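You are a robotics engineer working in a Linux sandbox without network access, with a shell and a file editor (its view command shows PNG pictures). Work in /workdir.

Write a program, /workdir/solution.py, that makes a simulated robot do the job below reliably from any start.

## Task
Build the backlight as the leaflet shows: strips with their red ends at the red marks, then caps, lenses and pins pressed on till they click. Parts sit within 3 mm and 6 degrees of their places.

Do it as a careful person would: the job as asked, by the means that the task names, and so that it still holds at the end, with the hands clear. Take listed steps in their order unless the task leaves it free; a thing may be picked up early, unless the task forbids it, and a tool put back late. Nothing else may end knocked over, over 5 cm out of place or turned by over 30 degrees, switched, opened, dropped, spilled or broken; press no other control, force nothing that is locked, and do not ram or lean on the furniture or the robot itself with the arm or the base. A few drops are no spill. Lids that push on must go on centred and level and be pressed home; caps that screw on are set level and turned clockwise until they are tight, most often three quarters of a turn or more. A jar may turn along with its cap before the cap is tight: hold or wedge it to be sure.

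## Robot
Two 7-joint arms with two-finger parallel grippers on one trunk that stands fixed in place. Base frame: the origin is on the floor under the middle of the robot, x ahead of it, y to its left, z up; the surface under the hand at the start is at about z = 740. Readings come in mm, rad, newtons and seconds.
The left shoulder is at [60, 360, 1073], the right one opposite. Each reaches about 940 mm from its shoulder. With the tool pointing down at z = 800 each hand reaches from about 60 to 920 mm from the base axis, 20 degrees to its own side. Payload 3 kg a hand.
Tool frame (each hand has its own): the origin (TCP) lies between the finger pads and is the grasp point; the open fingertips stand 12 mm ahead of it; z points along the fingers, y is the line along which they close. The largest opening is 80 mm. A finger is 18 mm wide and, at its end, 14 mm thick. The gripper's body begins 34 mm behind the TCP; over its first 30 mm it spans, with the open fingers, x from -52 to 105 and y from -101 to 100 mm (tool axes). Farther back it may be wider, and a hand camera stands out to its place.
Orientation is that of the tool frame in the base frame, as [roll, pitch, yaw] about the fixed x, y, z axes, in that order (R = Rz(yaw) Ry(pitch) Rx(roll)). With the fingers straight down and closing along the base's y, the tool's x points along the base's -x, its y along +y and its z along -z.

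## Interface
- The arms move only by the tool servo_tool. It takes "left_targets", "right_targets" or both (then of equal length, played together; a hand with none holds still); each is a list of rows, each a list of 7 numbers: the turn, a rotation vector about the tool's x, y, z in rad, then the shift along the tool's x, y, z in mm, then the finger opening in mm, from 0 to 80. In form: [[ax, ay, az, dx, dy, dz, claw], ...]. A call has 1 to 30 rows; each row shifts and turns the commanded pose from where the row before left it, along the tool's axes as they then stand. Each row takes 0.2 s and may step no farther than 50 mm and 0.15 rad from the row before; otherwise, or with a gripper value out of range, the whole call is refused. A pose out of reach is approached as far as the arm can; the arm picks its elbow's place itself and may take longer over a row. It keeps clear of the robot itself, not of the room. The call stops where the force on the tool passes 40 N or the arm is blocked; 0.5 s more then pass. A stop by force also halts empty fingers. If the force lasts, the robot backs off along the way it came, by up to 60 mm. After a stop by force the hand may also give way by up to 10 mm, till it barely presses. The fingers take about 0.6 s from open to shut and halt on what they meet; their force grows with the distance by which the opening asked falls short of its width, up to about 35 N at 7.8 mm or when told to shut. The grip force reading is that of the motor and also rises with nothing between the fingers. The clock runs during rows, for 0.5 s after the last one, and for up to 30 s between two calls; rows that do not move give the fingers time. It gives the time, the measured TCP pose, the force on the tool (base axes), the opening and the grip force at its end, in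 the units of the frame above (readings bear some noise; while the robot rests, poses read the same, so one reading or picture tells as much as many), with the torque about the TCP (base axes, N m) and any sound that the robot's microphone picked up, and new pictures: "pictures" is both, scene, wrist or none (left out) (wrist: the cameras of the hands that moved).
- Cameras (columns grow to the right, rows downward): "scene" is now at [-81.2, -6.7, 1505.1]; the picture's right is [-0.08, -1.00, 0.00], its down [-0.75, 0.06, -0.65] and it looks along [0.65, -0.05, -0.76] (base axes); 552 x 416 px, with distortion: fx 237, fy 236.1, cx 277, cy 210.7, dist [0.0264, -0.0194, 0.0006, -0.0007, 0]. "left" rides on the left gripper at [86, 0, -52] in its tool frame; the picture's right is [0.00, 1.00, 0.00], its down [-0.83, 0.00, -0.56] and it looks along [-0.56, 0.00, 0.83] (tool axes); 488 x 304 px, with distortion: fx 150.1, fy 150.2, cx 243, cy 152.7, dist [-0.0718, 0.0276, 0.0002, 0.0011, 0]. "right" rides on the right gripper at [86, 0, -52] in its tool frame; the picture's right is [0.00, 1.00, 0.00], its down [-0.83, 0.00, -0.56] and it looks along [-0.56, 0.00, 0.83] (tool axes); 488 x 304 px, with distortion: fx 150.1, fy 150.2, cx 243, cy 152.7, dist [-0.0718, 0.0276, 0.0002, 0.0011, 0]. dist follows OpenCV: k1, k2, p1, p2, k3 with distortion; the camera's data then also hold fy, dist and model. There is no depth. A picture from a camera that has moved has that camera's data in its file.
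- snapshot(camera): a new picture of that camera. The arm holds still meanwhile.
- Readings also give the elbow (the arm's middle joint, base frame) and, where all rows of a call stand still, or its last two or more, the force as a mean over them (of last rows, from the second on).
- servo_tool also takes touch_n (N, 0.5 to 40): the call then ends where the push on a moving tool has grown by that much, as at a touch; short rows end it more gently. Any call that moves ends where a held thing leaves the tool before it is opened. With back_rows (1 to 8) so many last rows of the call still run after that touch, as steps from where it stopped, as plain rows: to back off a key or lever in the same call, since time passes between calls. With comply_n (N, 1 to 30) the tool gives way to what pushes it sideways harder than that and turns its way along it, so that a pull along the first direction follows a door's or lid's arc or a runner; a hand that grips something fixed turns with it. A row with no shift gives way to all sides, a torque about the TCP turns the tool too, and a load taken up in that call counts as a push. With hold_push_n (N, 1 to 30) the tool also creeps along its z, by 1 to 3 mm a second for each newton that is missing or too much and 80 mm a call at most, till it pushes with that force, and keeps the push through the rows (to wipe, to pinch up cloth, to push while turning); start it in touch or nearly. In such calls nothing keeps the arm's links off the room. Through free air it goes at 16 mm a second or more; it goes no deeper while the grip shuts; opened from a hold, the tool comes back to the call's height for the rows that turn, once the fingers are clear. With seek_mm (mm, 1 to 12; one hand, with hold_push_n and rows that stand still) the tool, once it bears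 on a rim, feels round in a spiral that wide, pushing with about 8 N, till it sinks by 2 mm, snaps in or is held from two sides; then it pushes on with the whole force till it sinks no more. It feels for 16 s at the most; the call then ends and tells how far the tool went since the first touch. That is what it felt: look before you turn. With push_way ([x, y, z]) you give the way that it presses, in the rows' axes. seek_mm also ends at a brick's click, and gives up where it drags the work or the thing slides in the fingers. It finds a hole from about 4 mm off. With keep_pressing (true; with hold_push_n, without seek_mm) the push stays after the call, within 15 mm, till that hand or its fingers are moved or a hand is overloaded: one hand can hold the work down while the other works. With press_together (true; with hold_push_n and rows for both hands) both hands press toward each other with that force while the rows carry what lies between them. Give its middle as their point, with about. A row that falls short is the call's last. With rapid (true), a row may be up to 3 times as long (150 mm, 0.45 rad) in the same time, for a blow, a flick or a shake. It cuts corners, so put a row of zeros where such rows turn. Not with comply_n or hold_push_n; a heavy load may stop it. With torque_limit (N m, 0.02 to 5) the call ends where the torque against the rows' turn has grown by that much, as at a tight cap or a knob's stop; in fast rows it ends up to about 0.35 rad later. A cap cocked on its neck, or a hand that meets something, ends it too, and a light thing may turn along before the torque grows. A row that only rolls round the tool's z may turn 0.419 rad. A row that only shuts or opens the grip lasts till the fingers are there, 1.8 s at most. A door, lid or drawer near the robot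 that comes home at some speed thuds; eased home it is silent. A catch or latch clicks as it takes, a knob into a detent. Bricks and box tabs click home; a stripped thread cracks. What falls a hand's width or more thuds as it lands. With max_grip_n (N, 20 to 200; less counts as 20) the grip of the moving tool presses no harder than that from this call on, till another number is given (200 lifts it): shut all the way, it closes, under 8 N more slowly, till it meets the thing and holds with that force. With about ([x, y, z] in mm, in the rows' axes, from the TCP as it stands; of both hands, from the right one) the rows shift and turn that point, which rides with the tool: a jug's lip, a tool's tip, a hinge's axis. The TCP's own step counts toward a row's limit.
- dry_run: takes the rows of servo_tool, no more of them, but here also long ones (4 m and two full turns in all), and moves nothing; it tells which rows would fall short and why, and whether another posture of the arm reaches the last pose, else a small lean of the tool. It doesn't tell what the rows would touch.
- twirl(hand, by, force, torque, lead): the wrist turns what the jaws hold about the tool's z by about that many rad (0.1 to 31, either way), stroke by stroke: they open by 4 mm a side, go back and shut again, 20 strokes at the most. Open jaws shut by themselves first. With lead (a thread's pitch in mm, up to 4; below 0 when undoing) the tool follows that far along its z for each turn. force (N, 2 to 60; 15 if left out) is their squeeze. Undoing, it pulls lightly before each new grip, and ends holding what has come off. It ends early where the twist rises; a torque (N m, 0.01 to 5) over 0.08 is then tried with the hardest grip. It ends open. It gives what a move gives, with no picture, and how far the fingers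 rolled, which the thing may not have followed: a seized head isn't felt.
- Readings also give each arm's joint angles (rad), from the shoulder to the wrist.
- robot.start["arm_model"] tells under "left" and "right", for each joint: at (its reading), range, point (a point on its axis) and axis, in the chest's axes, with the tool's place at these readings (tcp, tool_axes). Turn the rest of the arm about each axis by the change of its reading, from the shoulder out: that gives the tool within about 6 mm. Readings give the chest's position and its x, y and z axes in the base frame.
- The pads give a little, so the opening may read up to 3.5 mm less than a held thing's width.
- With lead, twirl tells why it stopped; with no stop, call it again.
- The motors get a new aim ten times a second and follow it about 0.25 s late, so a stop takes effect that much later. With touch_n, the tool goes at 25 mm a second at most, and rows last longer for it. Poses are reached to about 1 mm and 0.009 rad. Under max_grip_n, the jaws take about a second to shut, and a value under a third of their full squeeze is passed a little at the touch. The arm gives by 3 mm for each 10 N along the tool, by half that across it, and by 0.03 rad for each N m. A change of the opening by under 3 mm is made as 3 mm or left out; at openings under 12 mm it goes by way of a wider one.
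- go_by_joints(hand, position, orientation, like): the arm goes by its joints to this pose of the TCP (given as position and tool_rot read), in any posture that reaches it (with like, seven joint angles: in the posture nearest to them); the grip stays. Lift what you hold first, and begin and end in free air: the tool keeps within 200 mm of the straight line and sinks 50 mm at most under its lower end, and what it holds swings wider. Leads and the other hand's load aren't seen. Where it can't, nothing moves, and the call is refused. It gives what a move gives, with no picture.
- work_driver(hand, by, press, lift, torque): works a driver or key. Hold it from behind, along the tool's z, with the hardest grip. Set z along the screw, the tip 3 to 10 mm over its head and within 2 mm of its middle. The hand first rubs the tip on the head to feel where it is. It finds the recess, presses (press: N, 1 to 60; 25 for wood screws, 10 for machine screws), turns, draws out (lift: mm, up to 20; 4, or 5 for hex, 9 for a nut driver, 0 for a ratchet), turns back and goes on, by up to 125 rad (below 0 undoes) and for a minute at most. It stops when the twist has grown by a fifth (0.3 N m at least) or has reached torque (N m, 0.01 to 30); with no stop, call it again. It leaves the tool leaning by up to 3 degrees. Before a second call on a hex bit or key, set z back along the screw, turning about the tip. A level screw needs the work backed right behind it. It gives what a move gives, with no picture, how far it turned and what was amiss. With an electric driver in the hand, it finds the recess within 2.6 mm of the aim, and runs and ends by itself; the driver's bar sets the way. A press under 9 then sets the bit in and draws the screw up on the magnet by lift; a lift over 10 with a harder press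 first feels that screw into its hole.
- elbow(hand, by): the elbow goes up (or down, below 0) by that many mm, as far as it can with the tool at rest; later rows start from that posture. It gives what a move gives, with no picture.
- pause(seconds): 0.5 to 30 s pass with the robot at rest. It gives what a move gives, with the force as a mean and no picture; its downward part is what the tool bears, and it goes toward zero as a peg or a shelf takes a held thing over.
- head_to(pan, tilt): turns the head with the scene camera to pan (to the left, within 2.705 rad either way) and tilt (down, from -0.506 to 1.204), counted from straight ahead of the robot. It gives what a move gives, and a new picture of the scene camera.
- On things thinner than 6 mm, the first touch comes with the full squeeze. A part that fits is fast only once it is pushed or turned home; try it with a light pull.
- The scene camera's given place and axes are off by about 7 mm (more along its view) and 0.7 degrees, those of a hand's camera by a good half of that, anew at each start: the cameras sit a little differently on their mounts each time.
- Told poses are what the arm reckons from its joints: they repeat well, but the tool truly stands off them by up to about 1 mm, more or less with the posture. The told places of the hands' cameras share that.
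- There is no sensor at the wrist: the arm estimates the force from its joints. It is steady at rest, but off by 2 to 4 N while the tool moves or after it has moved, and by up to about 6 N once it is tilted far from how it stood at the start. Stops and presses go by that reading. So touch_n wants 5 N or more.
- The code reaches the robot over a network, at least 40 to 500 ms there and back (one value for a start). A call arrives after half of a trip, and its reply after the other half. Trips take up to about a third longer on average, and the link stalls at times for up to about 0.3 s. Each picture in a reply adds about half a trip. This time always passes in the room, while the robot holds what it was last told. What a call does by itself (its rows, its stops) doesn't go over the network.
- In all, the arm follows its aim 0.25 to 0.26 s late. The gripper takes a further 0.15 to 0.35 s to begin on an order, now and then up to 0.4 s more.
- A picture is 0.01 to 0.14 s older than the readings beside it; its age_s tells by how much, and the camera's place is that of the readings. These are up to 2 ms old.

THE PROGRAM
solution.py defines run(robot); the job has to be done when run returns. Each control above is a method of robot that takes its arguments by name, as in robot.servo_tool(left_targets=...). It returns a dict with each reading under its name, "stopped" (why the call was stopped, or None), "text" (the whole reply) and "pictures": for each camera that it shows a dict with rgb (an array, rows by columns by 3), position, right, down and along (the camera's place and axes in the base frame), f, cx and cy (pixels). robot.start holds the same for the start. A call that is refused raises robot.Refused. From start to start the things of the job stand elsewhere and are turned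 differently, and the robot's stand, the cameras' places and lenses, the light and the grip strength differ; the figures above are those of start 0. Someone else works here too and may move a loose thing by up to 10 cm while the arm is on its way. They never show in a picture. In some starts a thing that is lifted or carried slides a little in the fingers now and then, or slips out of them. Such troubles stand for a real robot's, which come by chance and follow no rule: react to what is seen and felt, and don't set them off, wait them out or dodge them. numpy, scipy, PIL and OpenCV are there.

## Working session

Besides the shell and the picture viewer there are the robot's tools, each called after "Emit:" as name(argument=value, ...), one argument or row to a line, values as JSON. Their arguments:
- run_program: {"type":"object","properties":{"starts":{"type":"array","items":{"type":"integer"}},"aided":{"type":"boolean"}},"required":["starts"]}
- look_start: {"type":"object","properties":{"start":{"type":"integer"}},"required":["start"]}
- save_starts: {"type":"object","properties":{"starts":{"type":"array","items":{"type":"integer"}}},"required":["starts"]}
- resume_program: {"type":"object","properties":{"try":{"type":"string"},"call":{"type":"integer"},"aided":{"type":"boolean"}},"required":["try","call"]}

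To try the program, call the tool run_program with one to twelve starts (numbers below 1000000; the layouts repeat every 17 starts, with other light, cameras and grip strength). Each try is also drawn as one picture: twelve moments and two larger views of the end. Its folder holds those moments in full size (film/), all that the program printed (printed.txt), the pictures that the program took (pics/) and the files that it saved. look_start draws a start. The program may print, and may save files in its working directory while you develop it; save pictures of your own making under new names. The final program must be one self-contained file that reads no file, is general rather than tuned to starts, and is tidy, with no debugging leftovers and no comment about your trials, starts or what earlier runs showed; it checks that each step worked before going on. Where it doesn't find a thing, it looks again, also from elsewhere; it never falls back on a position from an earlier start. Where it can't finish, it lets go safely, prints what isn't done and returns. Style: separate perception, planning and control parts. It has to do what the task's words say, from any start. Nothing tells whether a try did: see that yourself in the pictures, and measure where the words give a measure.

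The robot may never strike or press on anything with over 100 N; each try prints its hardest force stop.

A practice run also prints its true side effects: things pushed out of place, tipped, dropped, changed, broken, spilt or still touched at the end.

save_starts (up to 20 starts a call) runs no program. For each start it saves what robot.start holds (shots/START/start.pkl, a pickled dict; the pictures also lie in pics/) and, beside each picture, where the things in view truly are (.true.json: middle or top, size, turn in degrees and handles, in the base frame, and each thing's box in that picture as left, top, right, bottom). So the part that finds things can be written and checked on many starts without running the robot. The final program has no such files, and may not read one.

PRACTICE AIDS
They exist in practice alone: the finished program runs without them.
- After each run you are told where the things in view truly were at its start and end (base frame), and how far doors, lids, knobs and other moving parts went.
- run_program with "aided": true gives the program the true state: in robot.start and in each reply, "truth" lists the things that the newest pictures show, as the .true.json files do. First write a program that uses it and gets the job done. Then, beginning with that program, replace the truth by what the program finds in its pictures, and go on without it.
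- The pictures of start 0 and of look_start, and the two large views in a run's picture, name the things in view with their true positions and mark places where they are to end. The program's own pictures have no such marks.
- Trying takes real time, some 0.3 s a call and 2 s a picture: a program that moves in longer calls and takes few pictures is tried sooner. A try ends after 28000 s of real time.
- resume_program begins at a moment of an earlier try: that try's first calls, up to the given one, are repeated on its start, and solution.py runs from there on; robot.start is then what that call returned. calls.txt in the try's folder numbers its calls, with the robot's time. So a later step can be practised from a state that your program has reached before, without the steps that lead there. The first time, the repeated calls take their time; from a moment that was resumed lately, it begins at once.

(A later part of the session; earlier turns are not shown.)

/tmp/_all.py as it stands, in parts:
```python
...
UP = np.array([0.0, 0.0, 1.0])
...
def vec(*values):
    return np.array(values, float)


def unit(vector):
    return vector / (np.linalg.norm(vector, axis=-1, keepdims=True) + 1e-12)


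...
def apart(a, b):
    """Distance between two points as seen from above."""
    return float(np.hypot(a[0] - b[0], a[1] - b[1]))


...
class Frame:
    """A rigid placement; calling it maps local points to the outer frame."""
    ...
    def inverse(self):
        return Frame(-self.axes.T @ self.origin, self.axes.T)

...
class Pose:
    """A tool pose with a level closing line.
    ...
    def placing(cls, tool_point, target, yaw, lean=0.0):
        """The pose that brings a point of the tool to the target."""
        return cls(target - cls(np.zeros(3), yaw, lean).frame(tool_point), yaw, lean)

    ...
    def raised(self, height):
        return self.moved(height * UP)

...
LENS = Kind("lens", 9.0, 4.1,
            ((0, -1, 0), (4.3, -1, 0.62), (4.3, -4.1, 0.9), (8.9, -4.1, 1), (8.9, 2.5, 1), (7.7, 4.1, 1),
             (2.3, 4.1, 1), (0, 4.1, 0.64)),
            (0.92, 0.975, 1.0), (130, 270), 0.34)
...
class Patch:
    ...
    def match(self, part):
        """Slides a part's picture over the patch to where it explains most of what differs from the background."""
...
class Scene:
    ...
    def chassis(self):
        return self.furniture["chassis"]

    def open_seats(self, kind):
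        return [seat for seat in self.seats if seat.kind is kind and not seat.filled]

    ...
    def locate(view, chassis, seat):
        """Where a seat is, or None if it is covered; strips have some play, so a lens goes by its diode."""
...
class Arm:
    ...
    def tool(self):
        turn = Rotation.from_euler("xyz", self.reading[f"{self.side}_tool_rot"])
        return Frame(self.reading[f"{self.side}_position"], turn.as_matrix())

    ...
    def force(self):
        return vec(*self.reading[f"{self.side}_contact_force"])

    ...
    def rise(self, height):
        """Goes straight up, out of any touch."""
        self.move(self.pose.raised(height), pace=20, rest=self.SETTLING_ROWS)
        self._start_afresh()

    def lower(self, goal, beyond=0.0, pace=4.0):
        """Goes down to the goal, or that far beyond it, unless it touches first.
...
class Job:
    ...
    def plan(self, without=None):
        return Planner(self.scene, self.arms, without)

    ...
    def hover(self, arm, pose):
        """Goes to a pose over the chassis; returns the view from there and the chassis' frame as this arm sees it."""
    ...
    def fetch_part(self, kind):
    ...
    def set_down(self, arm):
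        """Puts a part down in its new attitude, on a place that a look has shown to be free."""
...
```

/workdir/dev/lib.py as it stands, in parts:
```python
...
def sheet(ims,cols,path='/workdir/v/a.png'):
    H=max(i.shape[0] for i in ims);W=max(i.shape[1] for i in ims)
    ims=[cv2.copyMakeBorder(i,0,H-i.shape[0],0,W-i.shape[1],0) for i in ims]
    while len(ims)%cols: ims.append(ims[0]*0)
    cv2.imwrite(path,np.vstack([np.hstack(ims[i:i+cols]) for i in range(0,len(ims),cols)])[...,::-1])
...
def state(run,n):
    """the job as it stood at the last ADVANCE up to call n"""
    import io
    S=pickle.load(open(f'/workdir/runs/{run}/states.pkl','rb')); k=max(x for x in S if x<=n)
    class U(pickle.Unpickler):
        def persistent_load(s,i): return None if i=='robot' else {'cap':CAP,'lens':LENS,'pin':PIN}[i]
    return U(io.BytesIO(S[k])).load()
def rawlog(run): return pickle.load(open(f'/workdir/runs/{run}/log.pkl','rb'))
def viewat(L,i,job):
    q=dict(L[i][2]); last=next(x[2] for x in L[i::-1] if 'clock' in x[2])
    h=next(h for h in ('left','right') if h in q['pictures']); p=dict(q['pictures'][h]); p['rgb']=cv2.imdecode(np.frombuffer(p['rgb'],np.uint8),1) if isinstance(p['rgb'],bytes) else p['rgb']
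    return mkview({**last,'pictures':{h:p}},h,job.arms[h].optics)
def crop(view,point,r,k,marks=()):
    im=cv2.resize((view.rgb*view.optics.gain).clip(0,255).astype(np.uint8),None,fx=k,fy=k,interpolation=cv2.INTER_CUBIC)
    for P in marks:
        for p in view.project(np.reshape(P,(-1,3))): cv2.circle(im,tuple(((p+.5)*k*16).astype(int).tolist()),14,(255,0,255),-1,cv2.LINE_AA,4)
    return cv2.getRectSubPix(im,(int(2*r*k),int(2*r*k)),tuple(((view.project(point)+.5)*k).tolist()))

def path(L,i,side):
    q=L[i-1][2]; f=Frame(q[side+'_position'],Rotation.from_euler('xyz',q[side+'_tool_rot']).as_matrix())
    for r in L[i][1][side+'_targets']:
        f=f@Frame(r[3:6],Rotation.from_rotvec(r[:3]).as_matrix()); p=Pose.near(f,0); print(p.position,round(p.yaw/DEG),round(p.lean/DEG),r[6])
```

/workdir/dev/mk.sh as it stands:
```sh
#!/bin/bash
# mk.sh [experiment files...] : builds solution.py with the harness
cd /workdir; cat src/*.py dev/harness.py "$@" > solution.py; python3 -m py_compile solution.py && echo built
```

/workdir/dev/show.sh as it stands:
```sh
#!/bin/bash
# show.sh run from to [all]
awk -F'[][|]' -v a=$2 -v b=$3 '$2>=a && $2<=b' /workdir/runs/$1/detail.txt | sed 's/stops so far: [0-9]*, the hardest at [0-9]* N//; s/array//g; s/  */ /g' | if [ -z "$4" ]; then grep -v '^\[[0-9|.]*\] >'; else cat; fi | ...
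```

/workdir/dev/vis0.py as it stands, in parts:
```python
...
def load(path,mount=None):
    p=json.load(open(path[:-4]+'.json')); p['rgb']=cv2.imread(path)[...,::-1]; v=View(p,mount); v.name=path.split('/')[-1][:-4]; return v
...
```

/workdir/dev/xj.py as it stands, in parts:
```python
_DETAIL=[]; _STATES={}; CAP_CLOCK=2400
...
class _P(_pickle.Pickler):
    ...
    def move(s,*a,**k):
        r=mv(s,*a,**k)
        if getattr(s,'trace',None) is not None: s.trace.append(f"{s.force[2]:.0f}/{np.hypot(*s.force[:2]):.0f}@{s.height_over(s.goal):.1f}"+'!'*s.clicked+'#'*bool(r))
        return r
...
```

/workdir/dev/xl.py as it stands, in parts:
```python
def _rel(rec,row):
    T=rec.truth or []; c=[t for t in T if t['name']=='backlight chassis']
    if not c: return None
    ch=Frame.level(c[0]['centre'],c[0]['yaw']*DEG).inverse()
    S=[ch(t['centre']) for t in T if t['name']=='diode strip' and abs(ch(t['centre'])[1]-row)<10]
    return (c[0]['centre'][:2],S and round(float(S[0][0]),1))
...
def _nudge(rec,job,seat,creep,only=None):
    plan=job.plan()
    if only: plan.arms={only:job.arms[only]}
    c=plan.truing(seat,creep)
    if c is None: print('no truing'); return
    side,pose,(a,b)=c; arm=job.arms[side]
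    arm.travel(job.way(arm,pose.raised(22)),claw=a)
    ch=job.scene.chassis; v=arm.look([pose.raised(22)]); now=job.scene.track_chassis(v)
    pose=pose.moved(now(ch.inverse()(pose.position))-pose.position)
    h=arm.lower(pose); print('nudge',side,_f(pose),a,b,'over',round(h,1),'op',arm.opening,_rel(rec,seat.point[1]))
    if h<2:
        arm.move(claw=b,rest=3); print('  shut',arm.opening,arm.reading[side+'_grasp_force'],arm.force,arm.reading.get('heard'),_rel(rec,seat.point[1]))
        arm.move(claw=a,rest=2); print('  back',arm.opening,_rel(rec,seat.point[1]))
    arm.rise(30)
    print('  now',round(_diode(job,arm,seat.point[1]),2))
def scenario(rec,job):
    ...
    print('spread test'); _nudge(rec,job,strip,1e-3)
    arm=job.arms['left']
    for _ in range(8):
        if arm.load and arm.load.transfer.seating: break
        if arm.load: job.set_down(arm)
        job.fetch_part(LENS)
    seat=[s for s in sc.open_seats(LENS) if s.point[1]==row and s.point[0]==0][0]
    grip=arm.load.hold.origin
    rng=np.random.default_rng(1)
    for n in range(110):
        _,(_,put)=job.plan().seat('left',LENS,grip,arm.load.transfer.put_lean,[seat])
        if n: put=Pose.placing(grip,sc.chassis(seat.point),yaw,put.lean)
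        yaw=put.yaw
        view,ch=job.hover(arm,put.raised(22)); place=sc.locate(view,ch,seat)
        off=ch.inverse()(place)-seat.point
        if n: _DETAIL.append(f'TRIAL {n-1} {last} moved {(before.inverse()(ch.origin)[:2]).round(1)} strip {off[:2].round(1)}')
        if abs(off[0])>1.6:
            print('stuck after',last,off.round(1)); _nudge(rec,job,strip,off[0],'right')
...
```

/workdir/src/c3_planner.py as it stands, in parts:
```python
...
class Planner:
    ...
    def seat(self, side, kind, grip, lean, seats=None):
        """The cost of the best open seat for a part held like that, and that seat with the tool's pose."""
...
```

```bash
cd /workdir; tail -22 runs/039_start326/detail.txt | cut -c1-200; ls runs/039_start326/pics | head; python3 - <<'EOF'
import sys; sys.path.insert(0,'/workdir/dev')
from lib import *
L=rawlog('039_start326')
for i,(n,k,q) in enumerate(L[:18]):
    print(i,n,list(q['pictures']),q.get('left_position'),q.get('left_opening'),q.get('left_grasp_force'))
EOF
```

```text
[389|860.9] INSPECT left lens[680.1 558.1 744.9] t0 y0 q0.98 T lens d[ 0.9 -0.1 -0.9] t0 y-107.0
[390|864.0]   examine 2 lens[680.2 558.2 744.7] t0 y0 q0.97 q [0.99, 0.94] T lens d[ 0.8 -0.2 -0.7] t0 y-107.0
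[391|866.9]   lower left (680,558,754.2 y-90 l0) over -0.5 xy [-0.4  0.1] yaw 0.01 F [-0.5 -1.3 -0.9]  CLICK
[392|868.1]   grip 16.2 [-0.1  0.   9. ] seating
[393|872.0]   chassis (array([607.8,  87.3, 740.9]), -87.21)
[395|878.1]   lower left (680,558,754.2 y-90 l0) over -0.7 xy [-0.2 -0. ] yaw 0.07 F [-0.2 -1.4  1.4]  CLICK
[398|884.8] !! Not done: lens at (-80, -60), lens at (0, -60), pin at (-40, 30), pin at (40, -30)
Traceback (most recent call last):
  File "solution.py", line 2894, in experiment
    try: scenario(rec,job)
         ~~~~~~~~^^^^^^^^^
  File "solution.py", line 2946, in scenario
    print('stuck after',last,off.round(1)); _nudge(rec,job,strip,off[0],'right')
                        ^^^^
UnboundLocalError: cannot access local variable 'last' where it is not associated with a value

[398|884.8] !! Traceback ^^^^^^^^^
  File "solution.py", line 2946, in scenario
    print('stuck after',last,off.round(1)); _nudge(rec,job,strip,off[0],'right')
                        ^^^^
UnboundLocalError: cannot access local variable 'last' where it is not associated with a value

384_left.json
384_left.png
386_left.json
386_left.png
393_left.json
393_left.png
395_left.json
395_left.png
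400_left.json
400_left.png
0 start [] [552.2, 7.7, 797.3] 26.2 0.0
1 servo_tool ['left'] [532.8, 28.0, 826.6] 26.2 0.0
2 servo_tool [] [552.8, -20.9, 790.0] 79.9 0.1
3 servo_tool ['left'] [552.8, -20.9, 790.0] 79.9 0.0
4 servo_tool [] [552.9, -20.8, 766.7] 79.9 0.0
5 servo_tool [] [553.0, -20.8, 766.9] 71.5 9.5
6 servo_tool [] [553.0, -20.7, 766.9] 79.5 0.0
7 servo_tool [] [552.7, -21.2, 796.8] 79.5 0.0
8 elbow [] [552.5, -21.5, 796.8] 79.5 0.1
9 servo_tool ['left'] [506.0, 41.8, 827.3] 79.5 0.0
10 servo_tool [] [552.5, -24.8, 789.5] 4.3 0.0
11 servo_tool ['left'] [552.5, -24.8, 789.5] 4.3 0.0
12 servo_tool [] [552.8, -24.9, 767.2] 4.3 0.0
13 servo_tool [] [552.7, -24.4, 767.2] 13.2 0.1
14 servo_tool [] [552.5, -25.0, 767.4] 4.2 0.1
15 servo_tool [] [553.2, -24.5, 796.9] 4.2 0.0
16 servo_tool ['left'] [505.5, 41.0, 827.2] 4.2 0.0
17 servo_tool ['left'] [675.2, 402.5, 789.9] 4.2 0.1
```

```bash
cd /workdir; python3 - <<'EOF'
s=open('dev/xl.py').read()
s=s.replace("""        arm.move(claw=b,rest=3); print('  shut',arm.opening,arm.reading[side+'_grasp_force'],arm.force,arm.reading.get('heard'),_rel(rec,seat.point[1]))
""","""        sign=np.sign(b-a)
        for k in (0,3.1,6.2,9.3):
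            arm.move(claw=b+sign*k,rest=3); print('  shut',round(b+sign*k,1),arm.opening,arm.reading[side+'_grasp_force'],arm.force,arm.reading.get('heard'),_rel(rec,seat.point[1]))
            if sign*(arm.opening-b)>(-0.3 if abs(creep)>1 else 1.5) or abs(creep)<1 and k>3: break
""")
s=s.replace("    rng=np.random.default_rng(1)\n","    rng=np.random.default_rng(1); last=None; stuck=0\n")
s=s.replace("print('stuck after',last,off.round(1));","stuck+=1\n            if stuck>7 or not n: break\n            print('stuck after',last,off.round(1));")
open('dev/xl.py','w').write(s)
EOF
dev/mk.sh dev/xj.py dev/xl.py
```

```text
built
```

Emit:
resume_program(
  try="038_start326",
  call=340,
  aided=true,
)

```text
start 326: the program ran to its end; ended at 893 s after 56 calls; force stops 0; side effects: wj lens is still touched; picture: runs/040_start326/film.png
truly, at the start (base frame, mm): backlight chassis middle [607.0, 89.0, 750.0], turned -87.0 degrees; diode strip middle [673.0, -122.0, 762.0], turned 0.0 degrees; diode strip middle [673.0, -172.0, 762.0], turned 0.0 degrees; diode strip middle [673.0, -222.0, 762.0], turned 0.0 degrees; retaining cap middle [612.0, -320.0, 757.0], turned 69.0 degrees; retaining cap middle [570.0, -339.0, 757.0], turned 123.0 degrees; retaining cap middle [702.0, -288.0, 745.0], turned 49.0 degrees; retaining cap middle [523.0, -375.0, 745.0], turned 45.0 degrees; diode lens middle [800.0, 455.0, 744.0], turned 155.0 degrees; diode lens middle [747.0, 370.0, 756.0], turned -90.0 degrees; diode lens middle [781.0, 237.0, 744.0], turned 87.0 degrees; diode lens middle [691.0, 461.0, 744.0], turned 90.0 degrees; diode lens middle [701.0, 370.0, 756.0], turned -90.0 degrees; diode lens middle [701.0, 328.0, 756.0], turned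 -90.0 degrees; diode lens middle [522.0, 376.0, 744.0], turned 33.0 degrees; diode lens middle [642.0, 376.0, 756.0], turned 31.0 degrees
truly, at the end (base frame, mm): backlight chassis middle [607.0, 84.0, 750.0], turned -87.0 degrees; diode strip middle [547.0, 83.0, 755.0], turned -87.0 degrees; diode strip middle [607.0, 84.0, 755.0], turned -87.0 degrees; diode strip middle [667.0, 87.0, 755.0], turned -87.0 degrees; retaining cap middle [601.0, 202.0, 759.0], turned 141.0 degrees; retaining cap middle [541.0, 198.0, 759.0], turned 61.0 degrees; retaining cap middle [614.0, -51.0, 759.0], turned 50.0 degrees; retaining cap middle [674.0, -48.0, 759.0], turned 123.0 degrees; retaining cap middle [554.0, -54.0, 759.0], turned 28.0 degrees; retaining cap middle [661.0, 205.0, 759.0], turned -101.0 degrees; diode lens middle [603.0, 164.0, 757.0], turned 125.0 degrees; diode lens middle [611.0, 4.0, 757.0], turned 135.0 degrees; diode lens middle [551.0, 3.0, 757.0], turned -43.0 degrees; diode lens middle [381.0, 519.0, 951.0], turned 11.0 degrees; diode lens middle [607.0, 84.0, 757.0], turned -74.0 degrees; diode lens middle [667.0, 87.0, 757.0], turned -90.0 degrees
[341|755] creep -2.28 ([608.0, 87.0], -2.1)
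[344|762] nudge left (553,-21,767.0 y-177 l0) 80 69.0 over 0.0 op 79.9 ([608.0, 87.0], -2.1)
[345|764]   shut 69.0 71.5 10.1 [ 0.8  0.5 -1.5] None ([608.0, 86.0], -2.1)
[346|770]   shut 65.9 70.4 17.0 [-0.1  0.6  2.2] pop ([607.0, 86.0], -3.1)
[347|776]   shut 62.8 69.9 36.4 [ 0.1 -0.3  2.9] snap ([607.0, 86.0], -3.1)
[348|782]   shut 59.7 69.7 36.0 [ 1.9 -0.5  2. ] None ([607.0, 86.0], -3.1)
[349|784]   back 79.7 ([607.0, 85.0], -3.1)
[352|789]   now -2.36
[352|789] spread test
[355|795] nudge left (552,-26,767.4 y-177 l0) 4 12.999999999999993 over -0.1 op 3.4 ([607.0, 85.0], -3.1)
[356|797]   shut 13.0 13.2 0.0 [-0.7  2.3 -0.5] None ([607.0, 85.0], -3.1)
[357|798]   shut 16.1 14.8 0.1 [ 0.   1.3 -0.5] None ([607.0, 85.0], -2.1)
[358|799]   back 3.8 ([607.0, 84.0], -2.1)
[360|804]   now -2.18
[396|893] Not done: lens at (-80, -60), lens at (0, -60), pin at (-40, 30), pin at (40, -30)
[396|893] wall 525 calls 396
```

```bash
cd /workdir; cat > dev/xl.py <<'EOF'
def scenario(rec,job):
    sc=job.scene; arm=job.arms['left']; rec.cap+=3000
    for _ in range(8):
        if arm.load and arm.load.transfer.seating: break
        if arm.load: job.set_down(arm)
        job.fetch_part(LENS)
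    grip=arm.load.hold.origin; lean=arm.load.transfer.put_lean
    rng=np.random.default_rng(1); bad=set(); n=0
    for seat in sorted(sc.open_seats(LENS),key=lambda s:(-s.point[0],s.point[1])):
        if seat.point[1] in bad: continue
        _,(_,put)=job.plan().seat('left',LENS,grip,lean,[seat]); yaw=put.yaw; last=None
        for k in range(19):
            put=Pose.placing(grip,sc.chassis(seat.point),yaw,lean)
            view,ch=job.hover(arm,put.raised(22)); place=sc.locate(view,ch,seat)
            off=ch.inverse()(place)-seat.point
            if last: _DETAIL.append(f'TRIAL {seat.point[:2]} {last} moved {(before.inverse()(ch.origin)[:2]).round(1)} strip {off[:2].round(1)}')
            if abs(off[0])>1.7: print('stuck after',last,off.round(1)); bad.add(seat.point[1]); break
            if k==18: break
            n+=1; d=vec(rng.uniform(-1.7,1.7),rng.uniform(-1,1),0); pace=4 if n%3 else 1.5
            goal=Pose.placing(grip,place+ch.axes@d,put.yaw,put.lean); before=ch; arm.clicked=False
            if pace<4: arm.move(goal.raised(7),rest=2)
            h=arm.lower(goal,beyond=1,pace=pace)
            last=f'pace {pace} aim {d[:2].round(1)} got {(ch.axes.T@(arm.tool(grip)-place))[:2].round(1)} h {h:.1f} F {arm.force[2]:.0f} {"stop" if arm.reading["stopped"] else ""}'
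            if arm.clicked: print('clicked',last); return
            arm.rise(6)
EOF
dev/mk.sh dev/xj.py dev/xl.py; echo "038_start326 215" > dev/resume.txt
```

```text
built
```

Emit:
resume_program(
  try="038_start326",
  call=215,
  aided=true,
)

```text
start 326: the program ran to its end; ended at 1104 s after 265 calls; force stops 0; side effects: none; picture: runs/041_start326/film.png
truly, at the start (base frame, mm): backlight chassis middle [607.0, 89.0, 750.0], turned -87.0 degrees; diode strip middle [673.0, -122.0, 762.0], turned 0.0 degrees; diode strip middle [673.0, -172.0, 762.0], turned 0.0 degrees; diode strip middle [673.0, -222.0, 762.0], turned 0.0 degrees; retaining cap middle [612.0, -320.0, 757.0], turned 69.0 degrees; retaining cap middle [570.0, -339.0, 757.0], turned 123.0 degrees; retaining cap middle [702.0, -288.0, 745.0], turned 49.0 degrees; retaining cap middle [523.0, -375.0, 745.0], turned 45.0 degrees; diode lens middle [800.0, 455.0, 744.0], turned 155.0 degrees; diode lens middle [747.0, 370.0, 756.0], turned -90.0 degrees; diode lens middle [781.0, 237.0, 744.0], turned 87.0 degrees; diode lens middle [691.0, 461.0, 744.0], turned 90.0 degrees; diode lens middle [701.0, 370.0, 756.0], turned -90.0 degrees; diode lens middle [701.0, 328.0, 756.0], turned -90.0 degrees; diode lens middle [522.0, 376.0, 744.0], turned 33.0 degrees; diode lens middle [642.0, 376.0, 756.0], turned 31.0 degrees
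truly, at the end (base frame, mm): backlight chassis middle [582.0, 79.0, 750.0], turned -85.0 degrees; diode strip middle [524.0, 75.0, 755.0], turned -85.0 degrees; diode strip middle [582.0, 82.0, 755.0], turned -85.0 degrees; diode strip middle [642.0, 87.0, 755.0], turned -85.0 degrees; retaining cap middle [572.0, 197.0, 759.0], turned 143.0 degrees; retaining cap middle [512.0, 192.0, 759.0], turned 63.0 degrees; retaining cap middle [594.0, -55.0, 759.0], turned 52.0 degrees; retaining cap middle [654.0, -50.0, 759.0], turned 125.0 degrees; retaining cap middle [535.0, -60.0, 759.0], turned 15.0 degrees; retaining cap middle [632.0, 202.0, 759.0], turned -99.0 degrees; diode lens middle [800.0, 455.0, 744.0], turned 155.0 degrees; diode lens middle [747.0, 370.0, 756.0], turned -90.0 degrees; diode lens middle [781.0, 237.0, 744.0], turned 87.0 degrees; diode lens middle [702.0, 329.0, 756.0], turned -89.0 degrees; diode lens middle [522.0, 376.0, 744.0], turned 33.0 degrees; support pin middle [458.0, 338.0, 746.0], turned 155.0 degrees
[317|727] stuck after pace 4 aim [1.2 0.7] got [1.9 0.7] h 1.1 F 1  [-3.1 -0.6  0. ]
[324|740] stuck after pace 1.5 aim [ 1.3 -0.1] got [1.9 0.3] h 1.9 F -3 stop [-2.5  0.3  0. ]
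[480|1104] Not done: lens at (-80, -60), lens at (0, -60), lens at (80, -60), lens at (-80, 0), lens at (0, 0), lens at (
[480|1104] wall 1893 calls 480
```

```bash
cd /workdir; grep TRIAL runs/041_start326/detail.txt | cut -c7-150
```

```text
[ 80. -60.] pace 4 aim [0.  0.9] got [0.1 0.8] h 0.8 F -1 stop moved [-0.1  0.1] strip [ 0.7 -0. ]
[ 80. -60.] pace 4 aim [-1.2  0.9] got [-0.8  1.1] h 0.8 F 0 stop moved [-0.1  0.2] strip [-0.1 -0. ]
[ 80. -60.] pace 1.5 aim [-0.6 -0.2] got [-0.2  0.1] h 0.3 F 1  moved [-0.1 -0.5] strip [-0.3 -0.3]
[ 80. -60.] pace 4 aim [ 1.1 -0.2] got [0.7 0.6] h 0.3 F 1  moved [ 0.2 -0.2] strip [ 0.2 -0.3]
[ 80. -60.] pace 4 aim [ 0.2 -0.9] got [ 0.3 -0.2] h 0.5 F 1  moved [ 0.1 -0.5] strip [ 0.2 -0.4]
[ 80. -60.] pace 1.5 aim [0.9 0.1] got [1.  0.3] h 0.2 F 0  moved [0.1 0. ] strip [ 0.5 -0.5]
[ 80. -60.] pace 4 aim [-0.6  0.6] got [-0.3  0.2] h 0.2 F -0 stop moved [-0.   0.1] strip [-0.1 -0.6]
[ 80. -60.] pace 4 aim [-0.7 -0.1] got [-0.3  1.3] h 0.2 F 0  moved [-0.2 -0. ] strip [-0.3 -0.4]
[ 80. -60.] pace 1.5 aim [-1.2 -0.2] got [-0.5 -0.4] h 0.2 F 1  moved [-0.2 -0.3] strip [-0.4 -0.4]
[ 80. -60.] pace 4 aim [-1.  -0.5] got [-1.4 -0.9] h 0.0 F -0 stop moved [-1.  -0.5] strip [-0.5 -0.3]
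[ 80. -60.] pace 4 aim [ 0.9 -0.4] got [0.9 0.2] h -0.1 F -2  moved [0.3 0. ] strip [-0.1 -0.5]
[ 80. -60.] pace 1.5 aim [-0.1  1. ] got [-0.2  1.2] h 0.0 F 2  moved [-0.   0.1] strip [-0.  -0.3]
[ 80. -60.] pace 4 aim [1.6 0.4] got [1.4 1. ] h 0.5 F -1 stop moved [0.1 0.1] strip [ 0.4 -0. ]
[ 80. -60.] pace 4 aim [ 0.1 -0.4] got [ 0.6 -0.2] h 0.5 F 1  moved [ 0.  -0.2] strip [ 0.2 -0.6]
[ 80. -60.] pace 1.5 aim [-1.2  0.9] got [-1.   1.7] h 0.1 F 1  moved [-0.   0.2] strip [-0.4 -0.4]
[ 80. -60.] pace 4 aim [ 0.1 -0.8] got [ 0.7 -1.2] h 0.4 F -1 stop moved [ 0.2 -0.5] strip [-0.2 -0.5]
[ 80. -60.] pace 4 aim [0.4 0.6] got [1.2 0.8] h 0.3 F 2  moved [0.2 0.1] strip [ 0.1 -0.1]
[ 80. -60.] pace 1.5 aim [0.4 0.8] got [0.5 1. ] h 0.3 F 2  moved [-0.   0.2] strip [ 0.5 -0. ]
[80.  0.] pace 4 aim [-1.6  0.1] got [-0.5  0.4] h 0.6 F 2  moved [ 0.1 -0.2] strip [-0.2 -0.5]
[80.  0.] pace 4 aim [-0.1 -0.9] got [ 0.2 -0.3] h 0.8 F -1 stop moved [-0.1 -0.3] strip [ 0.1 -0.8]
[80.  0.] pace 1.5 aim [0.5 0.7] got [0.4 0.7] h 0.4 F 2  moved [ 0.6 -0. ] strip [ 0.4 -0.9]
[80.  0.] pace 4 aim [ 0.3 -0.5] got [0.9 0.2] h 0.6 F 2  moved [ 0.9 -0.5] strip [ 0.5 -0.8]
[80.  0.] pace 4 aim [1.2 0. ] got [ 2.4 -0.3] h 1.9 F -1 stop moved [0.2 0.1] strip [ 0.4 -0.7]
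[80.  0.] pace 1.5 aim [0.  0.5] got [0.1 0.5] h 0.6 F -1 stop moved [-0.1 -0. ] strip [ 0.5 -0.8]
[80.  0.] pace 4 aim [-1.2  0.6] got [-0.6  0.5] h 0.7 F 2  moved [-0.2  0.1] strip [-0.2 -0.9]
[80.  0.] pace 4 aim [0.6 0.6] got [0.8 1. ] h 0.6 F 2  moved [ 0.4 -0.1] strip [ 0.4 -0.5]
[80.  0.] pace 1.5 aim [-1.   0.6] got [-1.  1.] h 0.3 F 4  moved [-0.3  0.3] strip [-0.1 -0.8]
[80.  0.] pace 4 aim [-1.  -0.8] got [-0.9  0.1] h 0.7 F -0 stop moved [-0.3 -0.5] strip [-0.3 -0.7]
[80.  0.] pace 4 aim [1.2 0.7] got [1.9 0.7] h 1.1 F 1  moved [2.4 0.1] strip [-3.1 -0.6]
[80. 60.] pace 1.5 aim [ 1.3 -0.1] got [1.9 0.3] h 1.9 F -3 stop moved [ 0.1 -0.1] strip [-2.5  0.3]
[  0. -60.] pace 4 aim [-0.8 -1. ] got [-0.8  0.4] h 0.3 F 2  moved [ 0.3 -2. ] strip [-0.7  1.6]
[  0. -60.] pace 4 aim [0.5 0.4] got [0.2 0.6] h 0.4 F 1 stop moved [ 0.4 -0.2] strip [-0.7  1.7]
[  0. -60.] pace 1.5 aim [ 1.1 -0.4] got [ 1.3 -0.2] h 0.3 F 2  moved [ 1.1 -1.2] strip [-0.7  1.6]
[  0. -60.] pace 4 aim [-1.   0.3] got [-0.3  1.1] h 0.5 F 0  moved [0.2 0.1] strip [-0.6  1.7]
[  0. -60.] pace 4 aim [1.  0.9] got [1.7 1. ] h 0.5 F 0  moved [1.7 0.2] strip [-0.7  2. ]
[  0. -60.] pace 1.5 aim [-1.2 -0. ] got [-0.6 -0.1] h 0.5 F 0  moved [-0.1 -0.2] strip [-0.4  1.8]
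[  0. -60.] pace 4 aim [ 1.3 -0.2] got [1.5 0.2] h 0.3 F 1  moved [ 2.  -0.1] strip [-0.6  1.7]
[  0. -60.] pace 4 aim [ 0.3 -1. ] got [ 1.3 -0.4] h 0.3 F 3  moved [ 1.1 -1.6] strip [-0.7  1.6]
[  0. -60.] pace 1.5 aim [0.6 0.8] got [0. 1.] h 0.2 F 0  moved [ 0.1 -0. ] strip [-0.7  1.7]
[  0. -60.] pace 4 aim [1.1 0.8] got [0.9 0.8] h 0.1 F 1  moved [0.7 0. ] strip [-0.7  1.6]
[  0. -60.] pace 4 aim [ 0.5 -0.5] got [ 0.6 -0.6] h 0.4 F -0 stop moved [ 0.5 -1. ] strip [-0.7  1.5]
[  0. -60.] pace 1.5 aim [ 0.9 -0.6] got [ 0.9 -0.2] h 0.1 F 4  moved [ 0.8 -1.7] strip [-0.7  1.6]
[  0. -60.] pace 4 aim [ 1.1 -0.9] got [ 1.9 -1. ] h 1.0 F -2 stop moved [-0.1  0.3] strip [-0.6  1.6]
[  0. -60.] pace 4 aim [ 1.1 -0.7] got [ 0.3 -0.8] h 0.3 F 2  moved [ 0.5 -1.2] strip [-0.8  1.5]
[  0. -60.] pace 1.5 aim [-0.4 -0.4] got [-0.2  0.3] h 0.2 F 4  moved [-0.4 -0.7] strip [-0.8  1.5]
[  0. -60.] pace 4 aim [ 0.7 -0.6] got [ 1. -0.] h 0.2 F 1  moved [ 1.  -0.5] strip [-0.4  1.4]
[  0. -60.] pace 4 aim [-0.4 -1. ] got [-0.4  0.4] h 0.5 F -1 stop moved [-0.  -0.6] strip [-0.7  1.8]
[  0. -60.] pace 1.5 aim [-0.8 -0.2] got [-0.5  0.5] h 0.2 F 0  moved [-0.2  0.1] strip [-0.6  1.9]
[-80. -60.] pace 4 aim [-1.3  0.3] got [-1.3 -0.2] h 0.4 F 1  moved [-2.5 -1.6] strip [0.  1.8]
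[-80. -60.] pace 4 aim [-0.4  0.5] got [0.1 1.4] h 1.3 F 2 stop moved [-0.4 -0.7] strip [-0.2  2.1]
[-80. -60.] pace 1.5 aim [ 0.5 -0.1] got [ 0.5 -0.4] h 1.7 F -1 stop moved [-0.4 -0. ] strip [0.2 2.3]
[-80. -60.] pace 4 aim [1.2 0.3] got [1.1 0.9] h 1.4 F -0 stop moved [ 1.2 -0.7] strip [-0.5  2.8]
[-80. -60.] pace 4 aim [ 1.1 -0.3] got [1.1 0.2] h 0.7 F -1 stop moved [-0.7 -0.9] strip [0.1 2.4]
[-80. -60.] pace 1.5 aim [ 0.1 -0.6] got [0.2 0.2] h 0.6 F 2  moved [-0.4 -1.3] strip [0.  2.7]
[-80. -60.] pace 4 aim [ 1.7 -0.5] got [1.4 0.3] h 0.7 F 3  moved [ 0.8 -1.3] strip [-0.6  3.1]
[-80. -60.] pace 4 aim [-0.8 -0.9] got [-0.3 -0.9] h 2.0 F -1 stop moved [-0.3  0.5] strip [0.3 2. ]
[-80. -60.] pace 1.5 aim [-0.8  0.5] got [-0.4  0.9] h 0.9 F -1 stop moved [-0.8 -1.4] strip [0.1 2.6]
[-80. -60.] pace 4 aim [ 0.7 -0.7] got [ 1.1 -0.6] h 0.8 F 4  moved [ 0.8 -1.6] strip [-0.7  2.8]
[-80. -60.] pace 4 aim [-0.4 -0.2] got [0.2 0.6] h 0.1 F 2  moved [-1.3 -0.7] strip [0.3 2.4]
[-80. -60.] pace 1.5 aim [ 0.6 -0.1] got [ 0.7 -0.2] h 0.6 F 3  moved [ 0.  -1.4] strip [0.1 2.6]
[-80. -60.] pace 4 aim [0.3 0.7] got [0.9 1.5] h 0.9 F 1 stop moved [ 1.1 -0. ] strip [-0.3  2.6]
[-80. -60.] pace 4 aim [ 0.8 -0.3] got [0.7 0.2] h 0.2 F 0  moved [ 0.2 -0.5] strip [-0.6  2.6]
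[-80. -60.] pace 1.5 aim [-0.2 -0.3] got [-0.1  0.4] h 0.3 F 1  moved [-1.5 -1.1] strip [0.  2.5]
[-80. -60.] pace 4 aim [-1.3 -0.6] got [-1.4 -1.1] h 1.6 F -1 stop moved [-0.1  0. ] strip [-0.1  2.3]
[-80. -60.] pace 4 aim [-0.7 -0.4] got [-0. -1.] h 1.3 F -2 stop moved [0.1 0.1] strip [0.2 2.4]
[-80. -60.] pace 1.5 aim [-0.6  0.2] got [0.5 1.4] h 0.8 F 3  moved [ 0.4 -0.2] strip [-0.3  2.6]
```

```bash
cd /workdir; cp bak/src_038/*.py src/; cd dev; cat > s8.py <<'EOF'
from lib import *
import re,os
R=[]
for d in sorted(glob.glob('/workdir/runs/0[23]*_start*')):
    run=os.path.basename(d)
    if not os.path.exists(d+'/detail.txt') or int(run[:3])>38: continue
    D=open(d+'/detail.txt').read().split('\n'); kind=None
    for j,l in enumerate(D):
        m=re.search(r'ADVANCE (\w+)',l)
        if m: kind=m[1]
        m=re.match(r'\[(\d+)\|[\d.]+\]\s+lower (\w+) \((-?\d+),(-?\d+),([\d.]+) y(-?\d+) l(-?\d+)\) over (-?[\d.]+) xy \[\s*(-?[\d.]+)\s+(-?[\d.]+)\s*\]',l)
        if not m: continue
        pick=j+1<len(D) and 'grip' in D[j+1]; put='chassis (' in D[j-1] and not pick
        if not (pick or put): continue
        side=m[2]; p=vec(float(m[3]),float(m[4]),0); e=vec(float(m[9]),float(m[10]),0); s=vec(60,360 if side=='left' else -360,0)
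        u=unit(p-s); t=np.cross(UP,u)*(1 if side=='left' else -1)
        R.append((run,int(m[1]),kind,pick,e@u,e@t,apart(p,s),float(m[7]),float(m[8]),side))
pickle.dump(R,open('/tmp/s8.pkl','wb'))
for name,f in (('pick',lambda r:r[3]),('put lens',lambda r:not r[3] and r[2]=='lens'),('put cap',lambda r:not r[3] and r[2]=='cap'),('put pin',lambda r:not r[3] and r[2]=='pin')):
    for lo,hi in ((0,500),(500,600),(600,700),(700,780),(780,1000)):
        A=np.array([r[4:6] for r in R if f(r) and lo<=r[6]<hi])
        if len(A)>5: print(name,lo,hi,len(A),'mean',A.mean(0).round(2),'sd',A.std(0).round(2),'>1.2:',(np.hypot(*A.T)>1.2).mean().round(3))
for r in R:
    if (r[0],r[1]) in (('020_start68',205),('021_start78',234),('026_start110',257),('026_start131',271),('038_start326',332),('020_start68',838),('022_start86',342),('026_start110',216),('026_start110',306),('026_start110',410),('026_start131',288),('038_start330',246)): print(r[:2],np.round(r[4:9],1))
EOF
python3 s8.py; for a in "020_start68 197 212" "021_start78 226 240" "026_start110 249 262" "026_start131 263 277"; do echo == $a; W=170 ./show.sh $a all | grep -v filled; done
```

```text
pick 0 500 156 mean [ 0.21 -0.  ] sd [0.35 0.36] >1.2: 0.006
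pick 500 600 306 mean [0.09 0.02] sd [0.37 0.35] >1.2: 0.013
pick 600 700 679 mean [ 0.08 -0.01] sd [0.37 0.37] >1.2: 0.003
pick 700 780 260 mean [0.06 0.01] sd [0.37 0.34] >1.2: 0.004
pick 780 1000 95 mean [0.06 0.09] sd [0.34 0.37] >1.2: 0.0
put lens 500 600 85 mean [0.36 0.04] sd [0.39 0.32] >1.2: 0.024
put lens 600 700 209 mean [0.37 0.01] sd [0.4  0.39] >1.2: 0.024
put lens 700 780 138 mean [0.35 0.07] sd [0.36 0.34] >1.2: 0.014
put lens 780 1000 33 mean [0.33 0.02] sd [0.27 0.34] >1.2: 0.0
put cap 0 500 30 mean [ 0.08 -0.04] sd [0.39 0.38] >1.2: 0.0
put cap 500 600 60 mean [ 0.16 -0.02] sd [0.3  0.42] >1.2: 0.017
put cap 600 700 100 mean [0.16 0.07] sd [0.34 0.41] >1.2: 0.0
put cap 700 780 65 mean [0.31 0.05] sd [0.33 0.39] >1.2: 0.015
put cap 780 1000 51 mean [0.35 0.06] sd [0.43 0.35] >1.2: 0.039
put pin 500 600 16 mean [ 0.35 -0.04] sd [0.36 0.46] >1.2: 0.125
put pin 600 700 50 mean [ 0.27 -0.01] sd [0.4  0.34] >1.2: 0.0
put pin 700 780 32 mean [ 0.29 -0.03] sd [0.35 0.41] >1.2: 0.0
('020_start68', 205) [  0.5   0.5 686.6   0.    0.4]
('020_start68', 838) [  0.2   0.2 637.2   0.    1.6]
('021_start78', 234) [ -0.9   0.4 679.8   0.    1. ]
('022_start86', 342) [  0.4   0.6 617.1   0.    1.1]
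('026_start110', 257) [  1.4   0.8 695.3   0.    1.1]
('026_start110', 306) [ -0.3   0.1 756.7   0.   -0.3]
('026_start110', 410) [  0.8   0.1 551.6   0.    2. ]
('026_start131', 271) [ -0.8   0.2 732.4   0.    1. ]
('038_start326', 332) [ -0.2   0.7 606.1   0.    0.3]
== 020_start68 197 212
[199|424.9] SEATED 11
[199|424.9] ADVANCE lens
[200|428.3] INSPECT left lens[700.3 228.8 756.6] t0 y0 q0.99 T lens d[ 0.7 -0.8 -0.6] t0 y-90.0
[201|431.5] examine 2 lens[700.2 228.7 756.4] t0 y0 q0.97 q [0.99, 0.95] T lens d[ 0.8 -0.7 -0.4] t0 y-90.0
[202|434.3] lower left (700,229,765.9 y45 l0) over 0.3 xy [-0.6 0.1] yaw -0.1 F [-0.6 0.5 0.2] CLICK
[203|435.7] grip 16.8 [-0.4 0. 9.8] seating
[204|438.6] chassis (([562.8, -32.6, 740.5]), 17.11)
[205|440.9] lower left (639,-9,767.3 y45 l0) over 0.4 xy [0.7 0.2] yaw -0.22 F [-0.4 1.4 1.9] 
[212|446.7] PRESS 27 6/2@0.3 10/4@0.2 14/4@0.1 17/5@0.1 18/2@0.1 21/4@-0.1 24/3@-0.9! xy [1.1 0.5] op 16.8
== 021_start78 226 240
[228|436.2] SEATED 13
[228|436.2] ADVANCE lens
[229|439.4] INSPECT left lens[631.5 343.1 756.2] t0 y0 q0.99 T lens d[ 1.5 -0.1 -0.2] t0 y168.0
[230|441.9] examine 2 lens[631.5 343.2 756.2] t0 y0 q0.97 q [0.99, 0.95] T lens d[ 1.5 -0.2 -0.2] t0 y168.0
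[231|444.4] lower left (631,343,765.7 y0 l0) over 0.2 xy [-0.2 -0.5] yaw 0.02 F [-1.5 -1.7 0.5] CLICK
[232|445.6] grip 16.4 [-0.2 0. 9.7] seating
[233|448.8] chassis (([653.7, 38.4, 740.2]), -26.81)
[234|451.0] lower left (627,-15,767.0 y-45 l0) over 1.0 xy [-0.5 0.8] yaw -0.18 F [ 0.6 -1.9 0.3] touch 
[239|454.8] PRESS 27 3/1@0.4 6/1@0.1 9/1@-0.1 13/2@-0.6 15/3@-0.9! xy [-0.2 0.7] op 16.4
== 026_start110 249 262
[251|589.2] SEATED 13
[251|589.2] ADVANCE lens
[252|592.5] INSPECT left lens[764.8 267.8 756.7] t0 y0 q0.99 T lens d[ 1.2 -0.8 -0.7] t0 y-87.0
[253|595.7] examine 2 lens[764.9 267.9 757. ] t0 y0 q0.99 q [0.99, 0.98] T lens d[ 1.1 -0.9 -1. ] t0 y-87.0
[254|598.5] lower left (765,268,766.5 y75 l0) over 0.1 xy [-0.6 0.3] yaw -0.08 F [-1.6 1.8 0.8] CLICK
[255|600.1] grip 16.4 [0.1 0. 9.6] seating
[256|603.9] chassis (([618.4, 18.5, 742. ]), 8.51)
[257|606.4] lower left (628,-41,768.7 y0 l0) over 1.1 xy [ 1.6 -0.2] yaw 0.15 F [ 0. -0.6 2.2] touch 
[259|609.6] lower left (627,-41,768.7 y0 l0) over 1.0 xy [-0. -0.3] yaw 0.09 F [-2.4 1.5 3.1] 
[259|609.6] LANDED 1.0 [-1. -0.1]
== 026_start131 263 277
[265|575.8] SEATED 13
[265|575.8] ADVANCE lens
[266|579.8] INSPECT left lens[759.7 325.5 756.1] t0 y0 q0.99 T lens d[ 0.3 0.5 -0.1] t0 y-8.0
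[267|582.8] examine 2 lens[759.7 325.6 756.3] t0 y0 q0.98 q [0.99, 0.97] T lens d[ 0.3 0.4 -0.3] t0 y-8.0
[268|585.5] lower left (760,326,765.8 y75 l0) over -0.3 xy [ 0.7 -0.1] yaw 0.09 F [ 2.4 -1. 1.2] CLICK
[269|587.1] grip 16.7 [0.1 0. 9.2] seating
[270|591.7] chassis (([584.2, -2.8, 740.7]), -18.93)
[271|594.2] lower left (641,-86,767.0 y-30 l0) over 1.0 xy [-0.5 0.6] yaw -0.23 F [ 1.2 -0.5 -1.4] touch 
[273|597.3] lower left (641,-86,767.0 y-30 l0) over 0.7 xy [-0.2 0.1] yaw -0.23 F [-0.6 0. 1.7] 
[273|597.3] LANDED 0.7 [ 0.1 -0.2]
[277|601.2] PRESS 27 5/2@0.2 9/2@-0.1 10/2@-0.3 14/4@-1.0! xy [ 0.4 -0.1] op 16.3
```

```bash
cd /workdir/dev; cat > s9.py <<'EOF'
"""reading minus commanded pose over chains of calls"""
from lib import *
import re,os
def fr(q,h): return Frame(q[h+'_position'],Rotation.from_euler('xyz',q[h+'_tool_rot']).as_matrix())
L=rawlog('041_start326'); h='left'; cmd=None
for i in range(8,60):
    n,k,q=L[i]
    if h+'_targets' not in k: print(i,n); continue
    prev=fr(L[i-1][2],h); rows=k[h+'_targets']; f=prev
    for r in rows: f=f@Frame(r[3:6],Rotation.from_rotvec(r[:3]).as_matrix())
    d=fr(q,h).origin-f.origin
    print(i,len(rows),'move',(f.origin-prev.origin).round(1),'err',d.round(1),'touch' if 'touch_n' in k else '','STOP' if q['stopped'] else '',round(q['clock']-L[i-1][2]['clock'],1))
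EOF
python3 s9.py
```

```text
8 6 move [-0.8  0.6 15.4] err [-0.  -0.1  0.1]   1.9
9 8 move [  1.1   0.8 -22.6] err [-0.  -0.4  1.7] touch STOP 2.4
10 4 move [ 0. -0.  6.] err [-0.   0.1  0. ]   1.4
11 6 move [-1.  -0.3 14.8] err [ 0.1 -0.  -0.2]   1.8
12 3 move [ -0.1   0.9 -14.5] err [-0.   0.1 -0.2]   1.3
13 7 move [-0.1 -0.1 -7.6] err [ 0.1 -0.4  1.3] touch  2.1
14 4 move [-0. -0.  6.] err [-0.5  0.1 -1.3]   1.4
15 6 move [ 0.5 -0.4 16.5] err [ 0.1 -0.   0.1]   1.8
16 8 move [ -1.   -0.7 -22.5] err [0.9 0.4 1.3] touch  2.4
17 4 move [ 0. -0.  6.] err [-0.5 -0.3 -1.2]   1.4
18 6 move [ 0.1  0.7 16.3] err [-0.1  0.2  0.1]   1.8
19 8 move [ -1.3  -0.9 -22.6] err [ 0.8 -0.   1.5] touch  2.3
20 4 move [0. 0. 6.] err [-0.8  0.2 -0.9]   1.5
21 6 move [ 1.4  0.2 15.9] err [-0.2 -0.3 -0.6]   1.9
22 3 move [ -0.8  -1.  -14.2] err [ 0.1 -0.1  0.2]   1.3
23 7 move [ 0.   0.4 -7.6] err [ 0.2 -0.2  1.2] touch  2.0
24 4 move [-0. -0.  6.] err [-0.2  0.5 -1.6]   1.4
25 6 move [ 0.3  0.7 16.6] err [0.3 0.  0.7]   1.9
26 8 move [ -0.3  -0.1 -23. ] err [-0.3 -0.2  1.2] touch STOP 2.5
27 4 move [ 0. -0.  6.] err [ 0.1  0.3 -0.1]   1.4
28 6 move [ 0.2 -0.1 15.2] err [-0.4  0.   0. ]   1.8
29 7 move [ -0.2   0.8 -22.3] err [ 1.3 -0.3  1.2] touch  2.1
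30 4 move [-0.  0.  6.] err [-0.9  0.1 -1. ]   1.4
31 6 move [ 0.2 -0.6 16.1] err [-0.1 -0.2 -0.4]   1.9
32 3 move [ -0.8   1.9 -14.1] err [ 0.7  0.6 -0.1]   1.3
33 7 move [-0.5 -0.4 -7.6] err [-0.1 -0.8  1.2] touch  2.0
34 4 move [ 0. -0.  6.] err [ 0.1 -0.2 -1.2]   1.4
35 6 move [ 0.6 -0.6 16.2] err [-0.   0.4  0.1]   1.9
36 7 move [ -1.2   1.2 -22.3] err [-0.6  0.5  1. ] touch STOP 2.2
37 4 move [ 0. -0.  6.] err [0.4 0.1 0. ]   1.5
38 6 move [ 1.  -1.9 15.2] err [-0.4 -0.1 -0.3]   1.8
39 7 move [ -1.3   1.  -21.6] err [ 0.7 -0.1  0.8] touch  2.1
40 4 move [-0. -0.  6.] err [-0.5  0.1 -0.7]   1.5
41 6 move [ 0.6  0.3 15.8] err [-0.2  0.3  0.1]   1.8
42 3 move [  0.6  -0.2 -14.2] err [-0.1 -1.   0.2]   1.3
43 8 move [ 0.3  0.7 -8.3] err [0.2 0.1 1. ] touch  2.2
44 4 move [-0. -0.  6.] err [-0.2  0.4 -1.7]   1.5
45 6 move [-0.5 -0.7 16.9] err [-0.1  0.2  0.8]   1.8
46 8 move [  0.4  -1.8 -23.3] err [0.5 0.4 1.5] touch STOP 2.4
47 4 move [-0.  0.  6.] err [ 0.   0.4 -0.6]   1.4
48 6 move [-0.7  0.9 15.6] err [ 0.1 -0.4  0.4]   1.9
49 8 move [ -0.3  -0.3 -23.1] err [ 0.2 -0.5  1.5] touch  2.3
50 4 move [-0. -0.  6.] err [-0.7  0.4 -1.2]   1.4
51 6 move [ 0.9  0.6 16.4] err [ 0.   0.2 -0.4]   1.8
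52 3 move [  0.1   0.9 -14.2] err [0.3 0.  0.2]   1.3
53 7 move [-0.3 -0.2 -7.8] err [ 0.9 -0.1  1.1] touch  2.1
54 4 move [0. 0. 6.] err [-1.1 -0.1 -1.1]   1.4
55 6 move [-0.1 -0.7 16.2] err [0.3 0.5 0.4]   1.8
56 8 move [ -1.5  -0.  -22.8] err [-0.5 -0.7  1.4] touch STOP 2.4
57 4 move [ 0. -0.  6.] err [0.2 0.2 0.1]   1.4
58 6 move [ 1.4  0.2 14.9] err [-0.2 -0.1 -0.1]   1.8
59 7 move [ -0.3  -0.3 -22.2] err [ 0.3 -0.9  1.3] touch  2.2
```

```bash
cd /workdir/dev; cat > s10.py <<'EOF'
from lib import *
ims=[]
for run,n in (('020_start68',204),('021_start78',233),('026_start110',256),('026_start131',270),('038_start326',331),('038_start330',245)):
    L=rawlog(run); job=state(run,n); v=viewat(L,n,job)
    ims.append(crop(v,v.tool((0,0,18)),36,6))
sheet(ims,3)
EOF
python3 s10.py
```

```text
Traceback (most recent call last):
  File "/workdir/dev/s10.py", line 4, in <module>
    L=rawlog(run); job=state(run,n); v=viewat(L,n,job)
                                       ~~~~~~^^^^^^^^^
  File "/workdir/dev/lib.py", line 92, in viewat
    h=next(h for h in ('left','right') if h in q['pictures']); p=dict(q['pictures'][h]); p['rgb']=cv2.imdecode(np.frombuffer(p['rgb'],np.uint8),1) if isinstance(p['rgb'],bytes) else p['rgb']
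StopIteration
```

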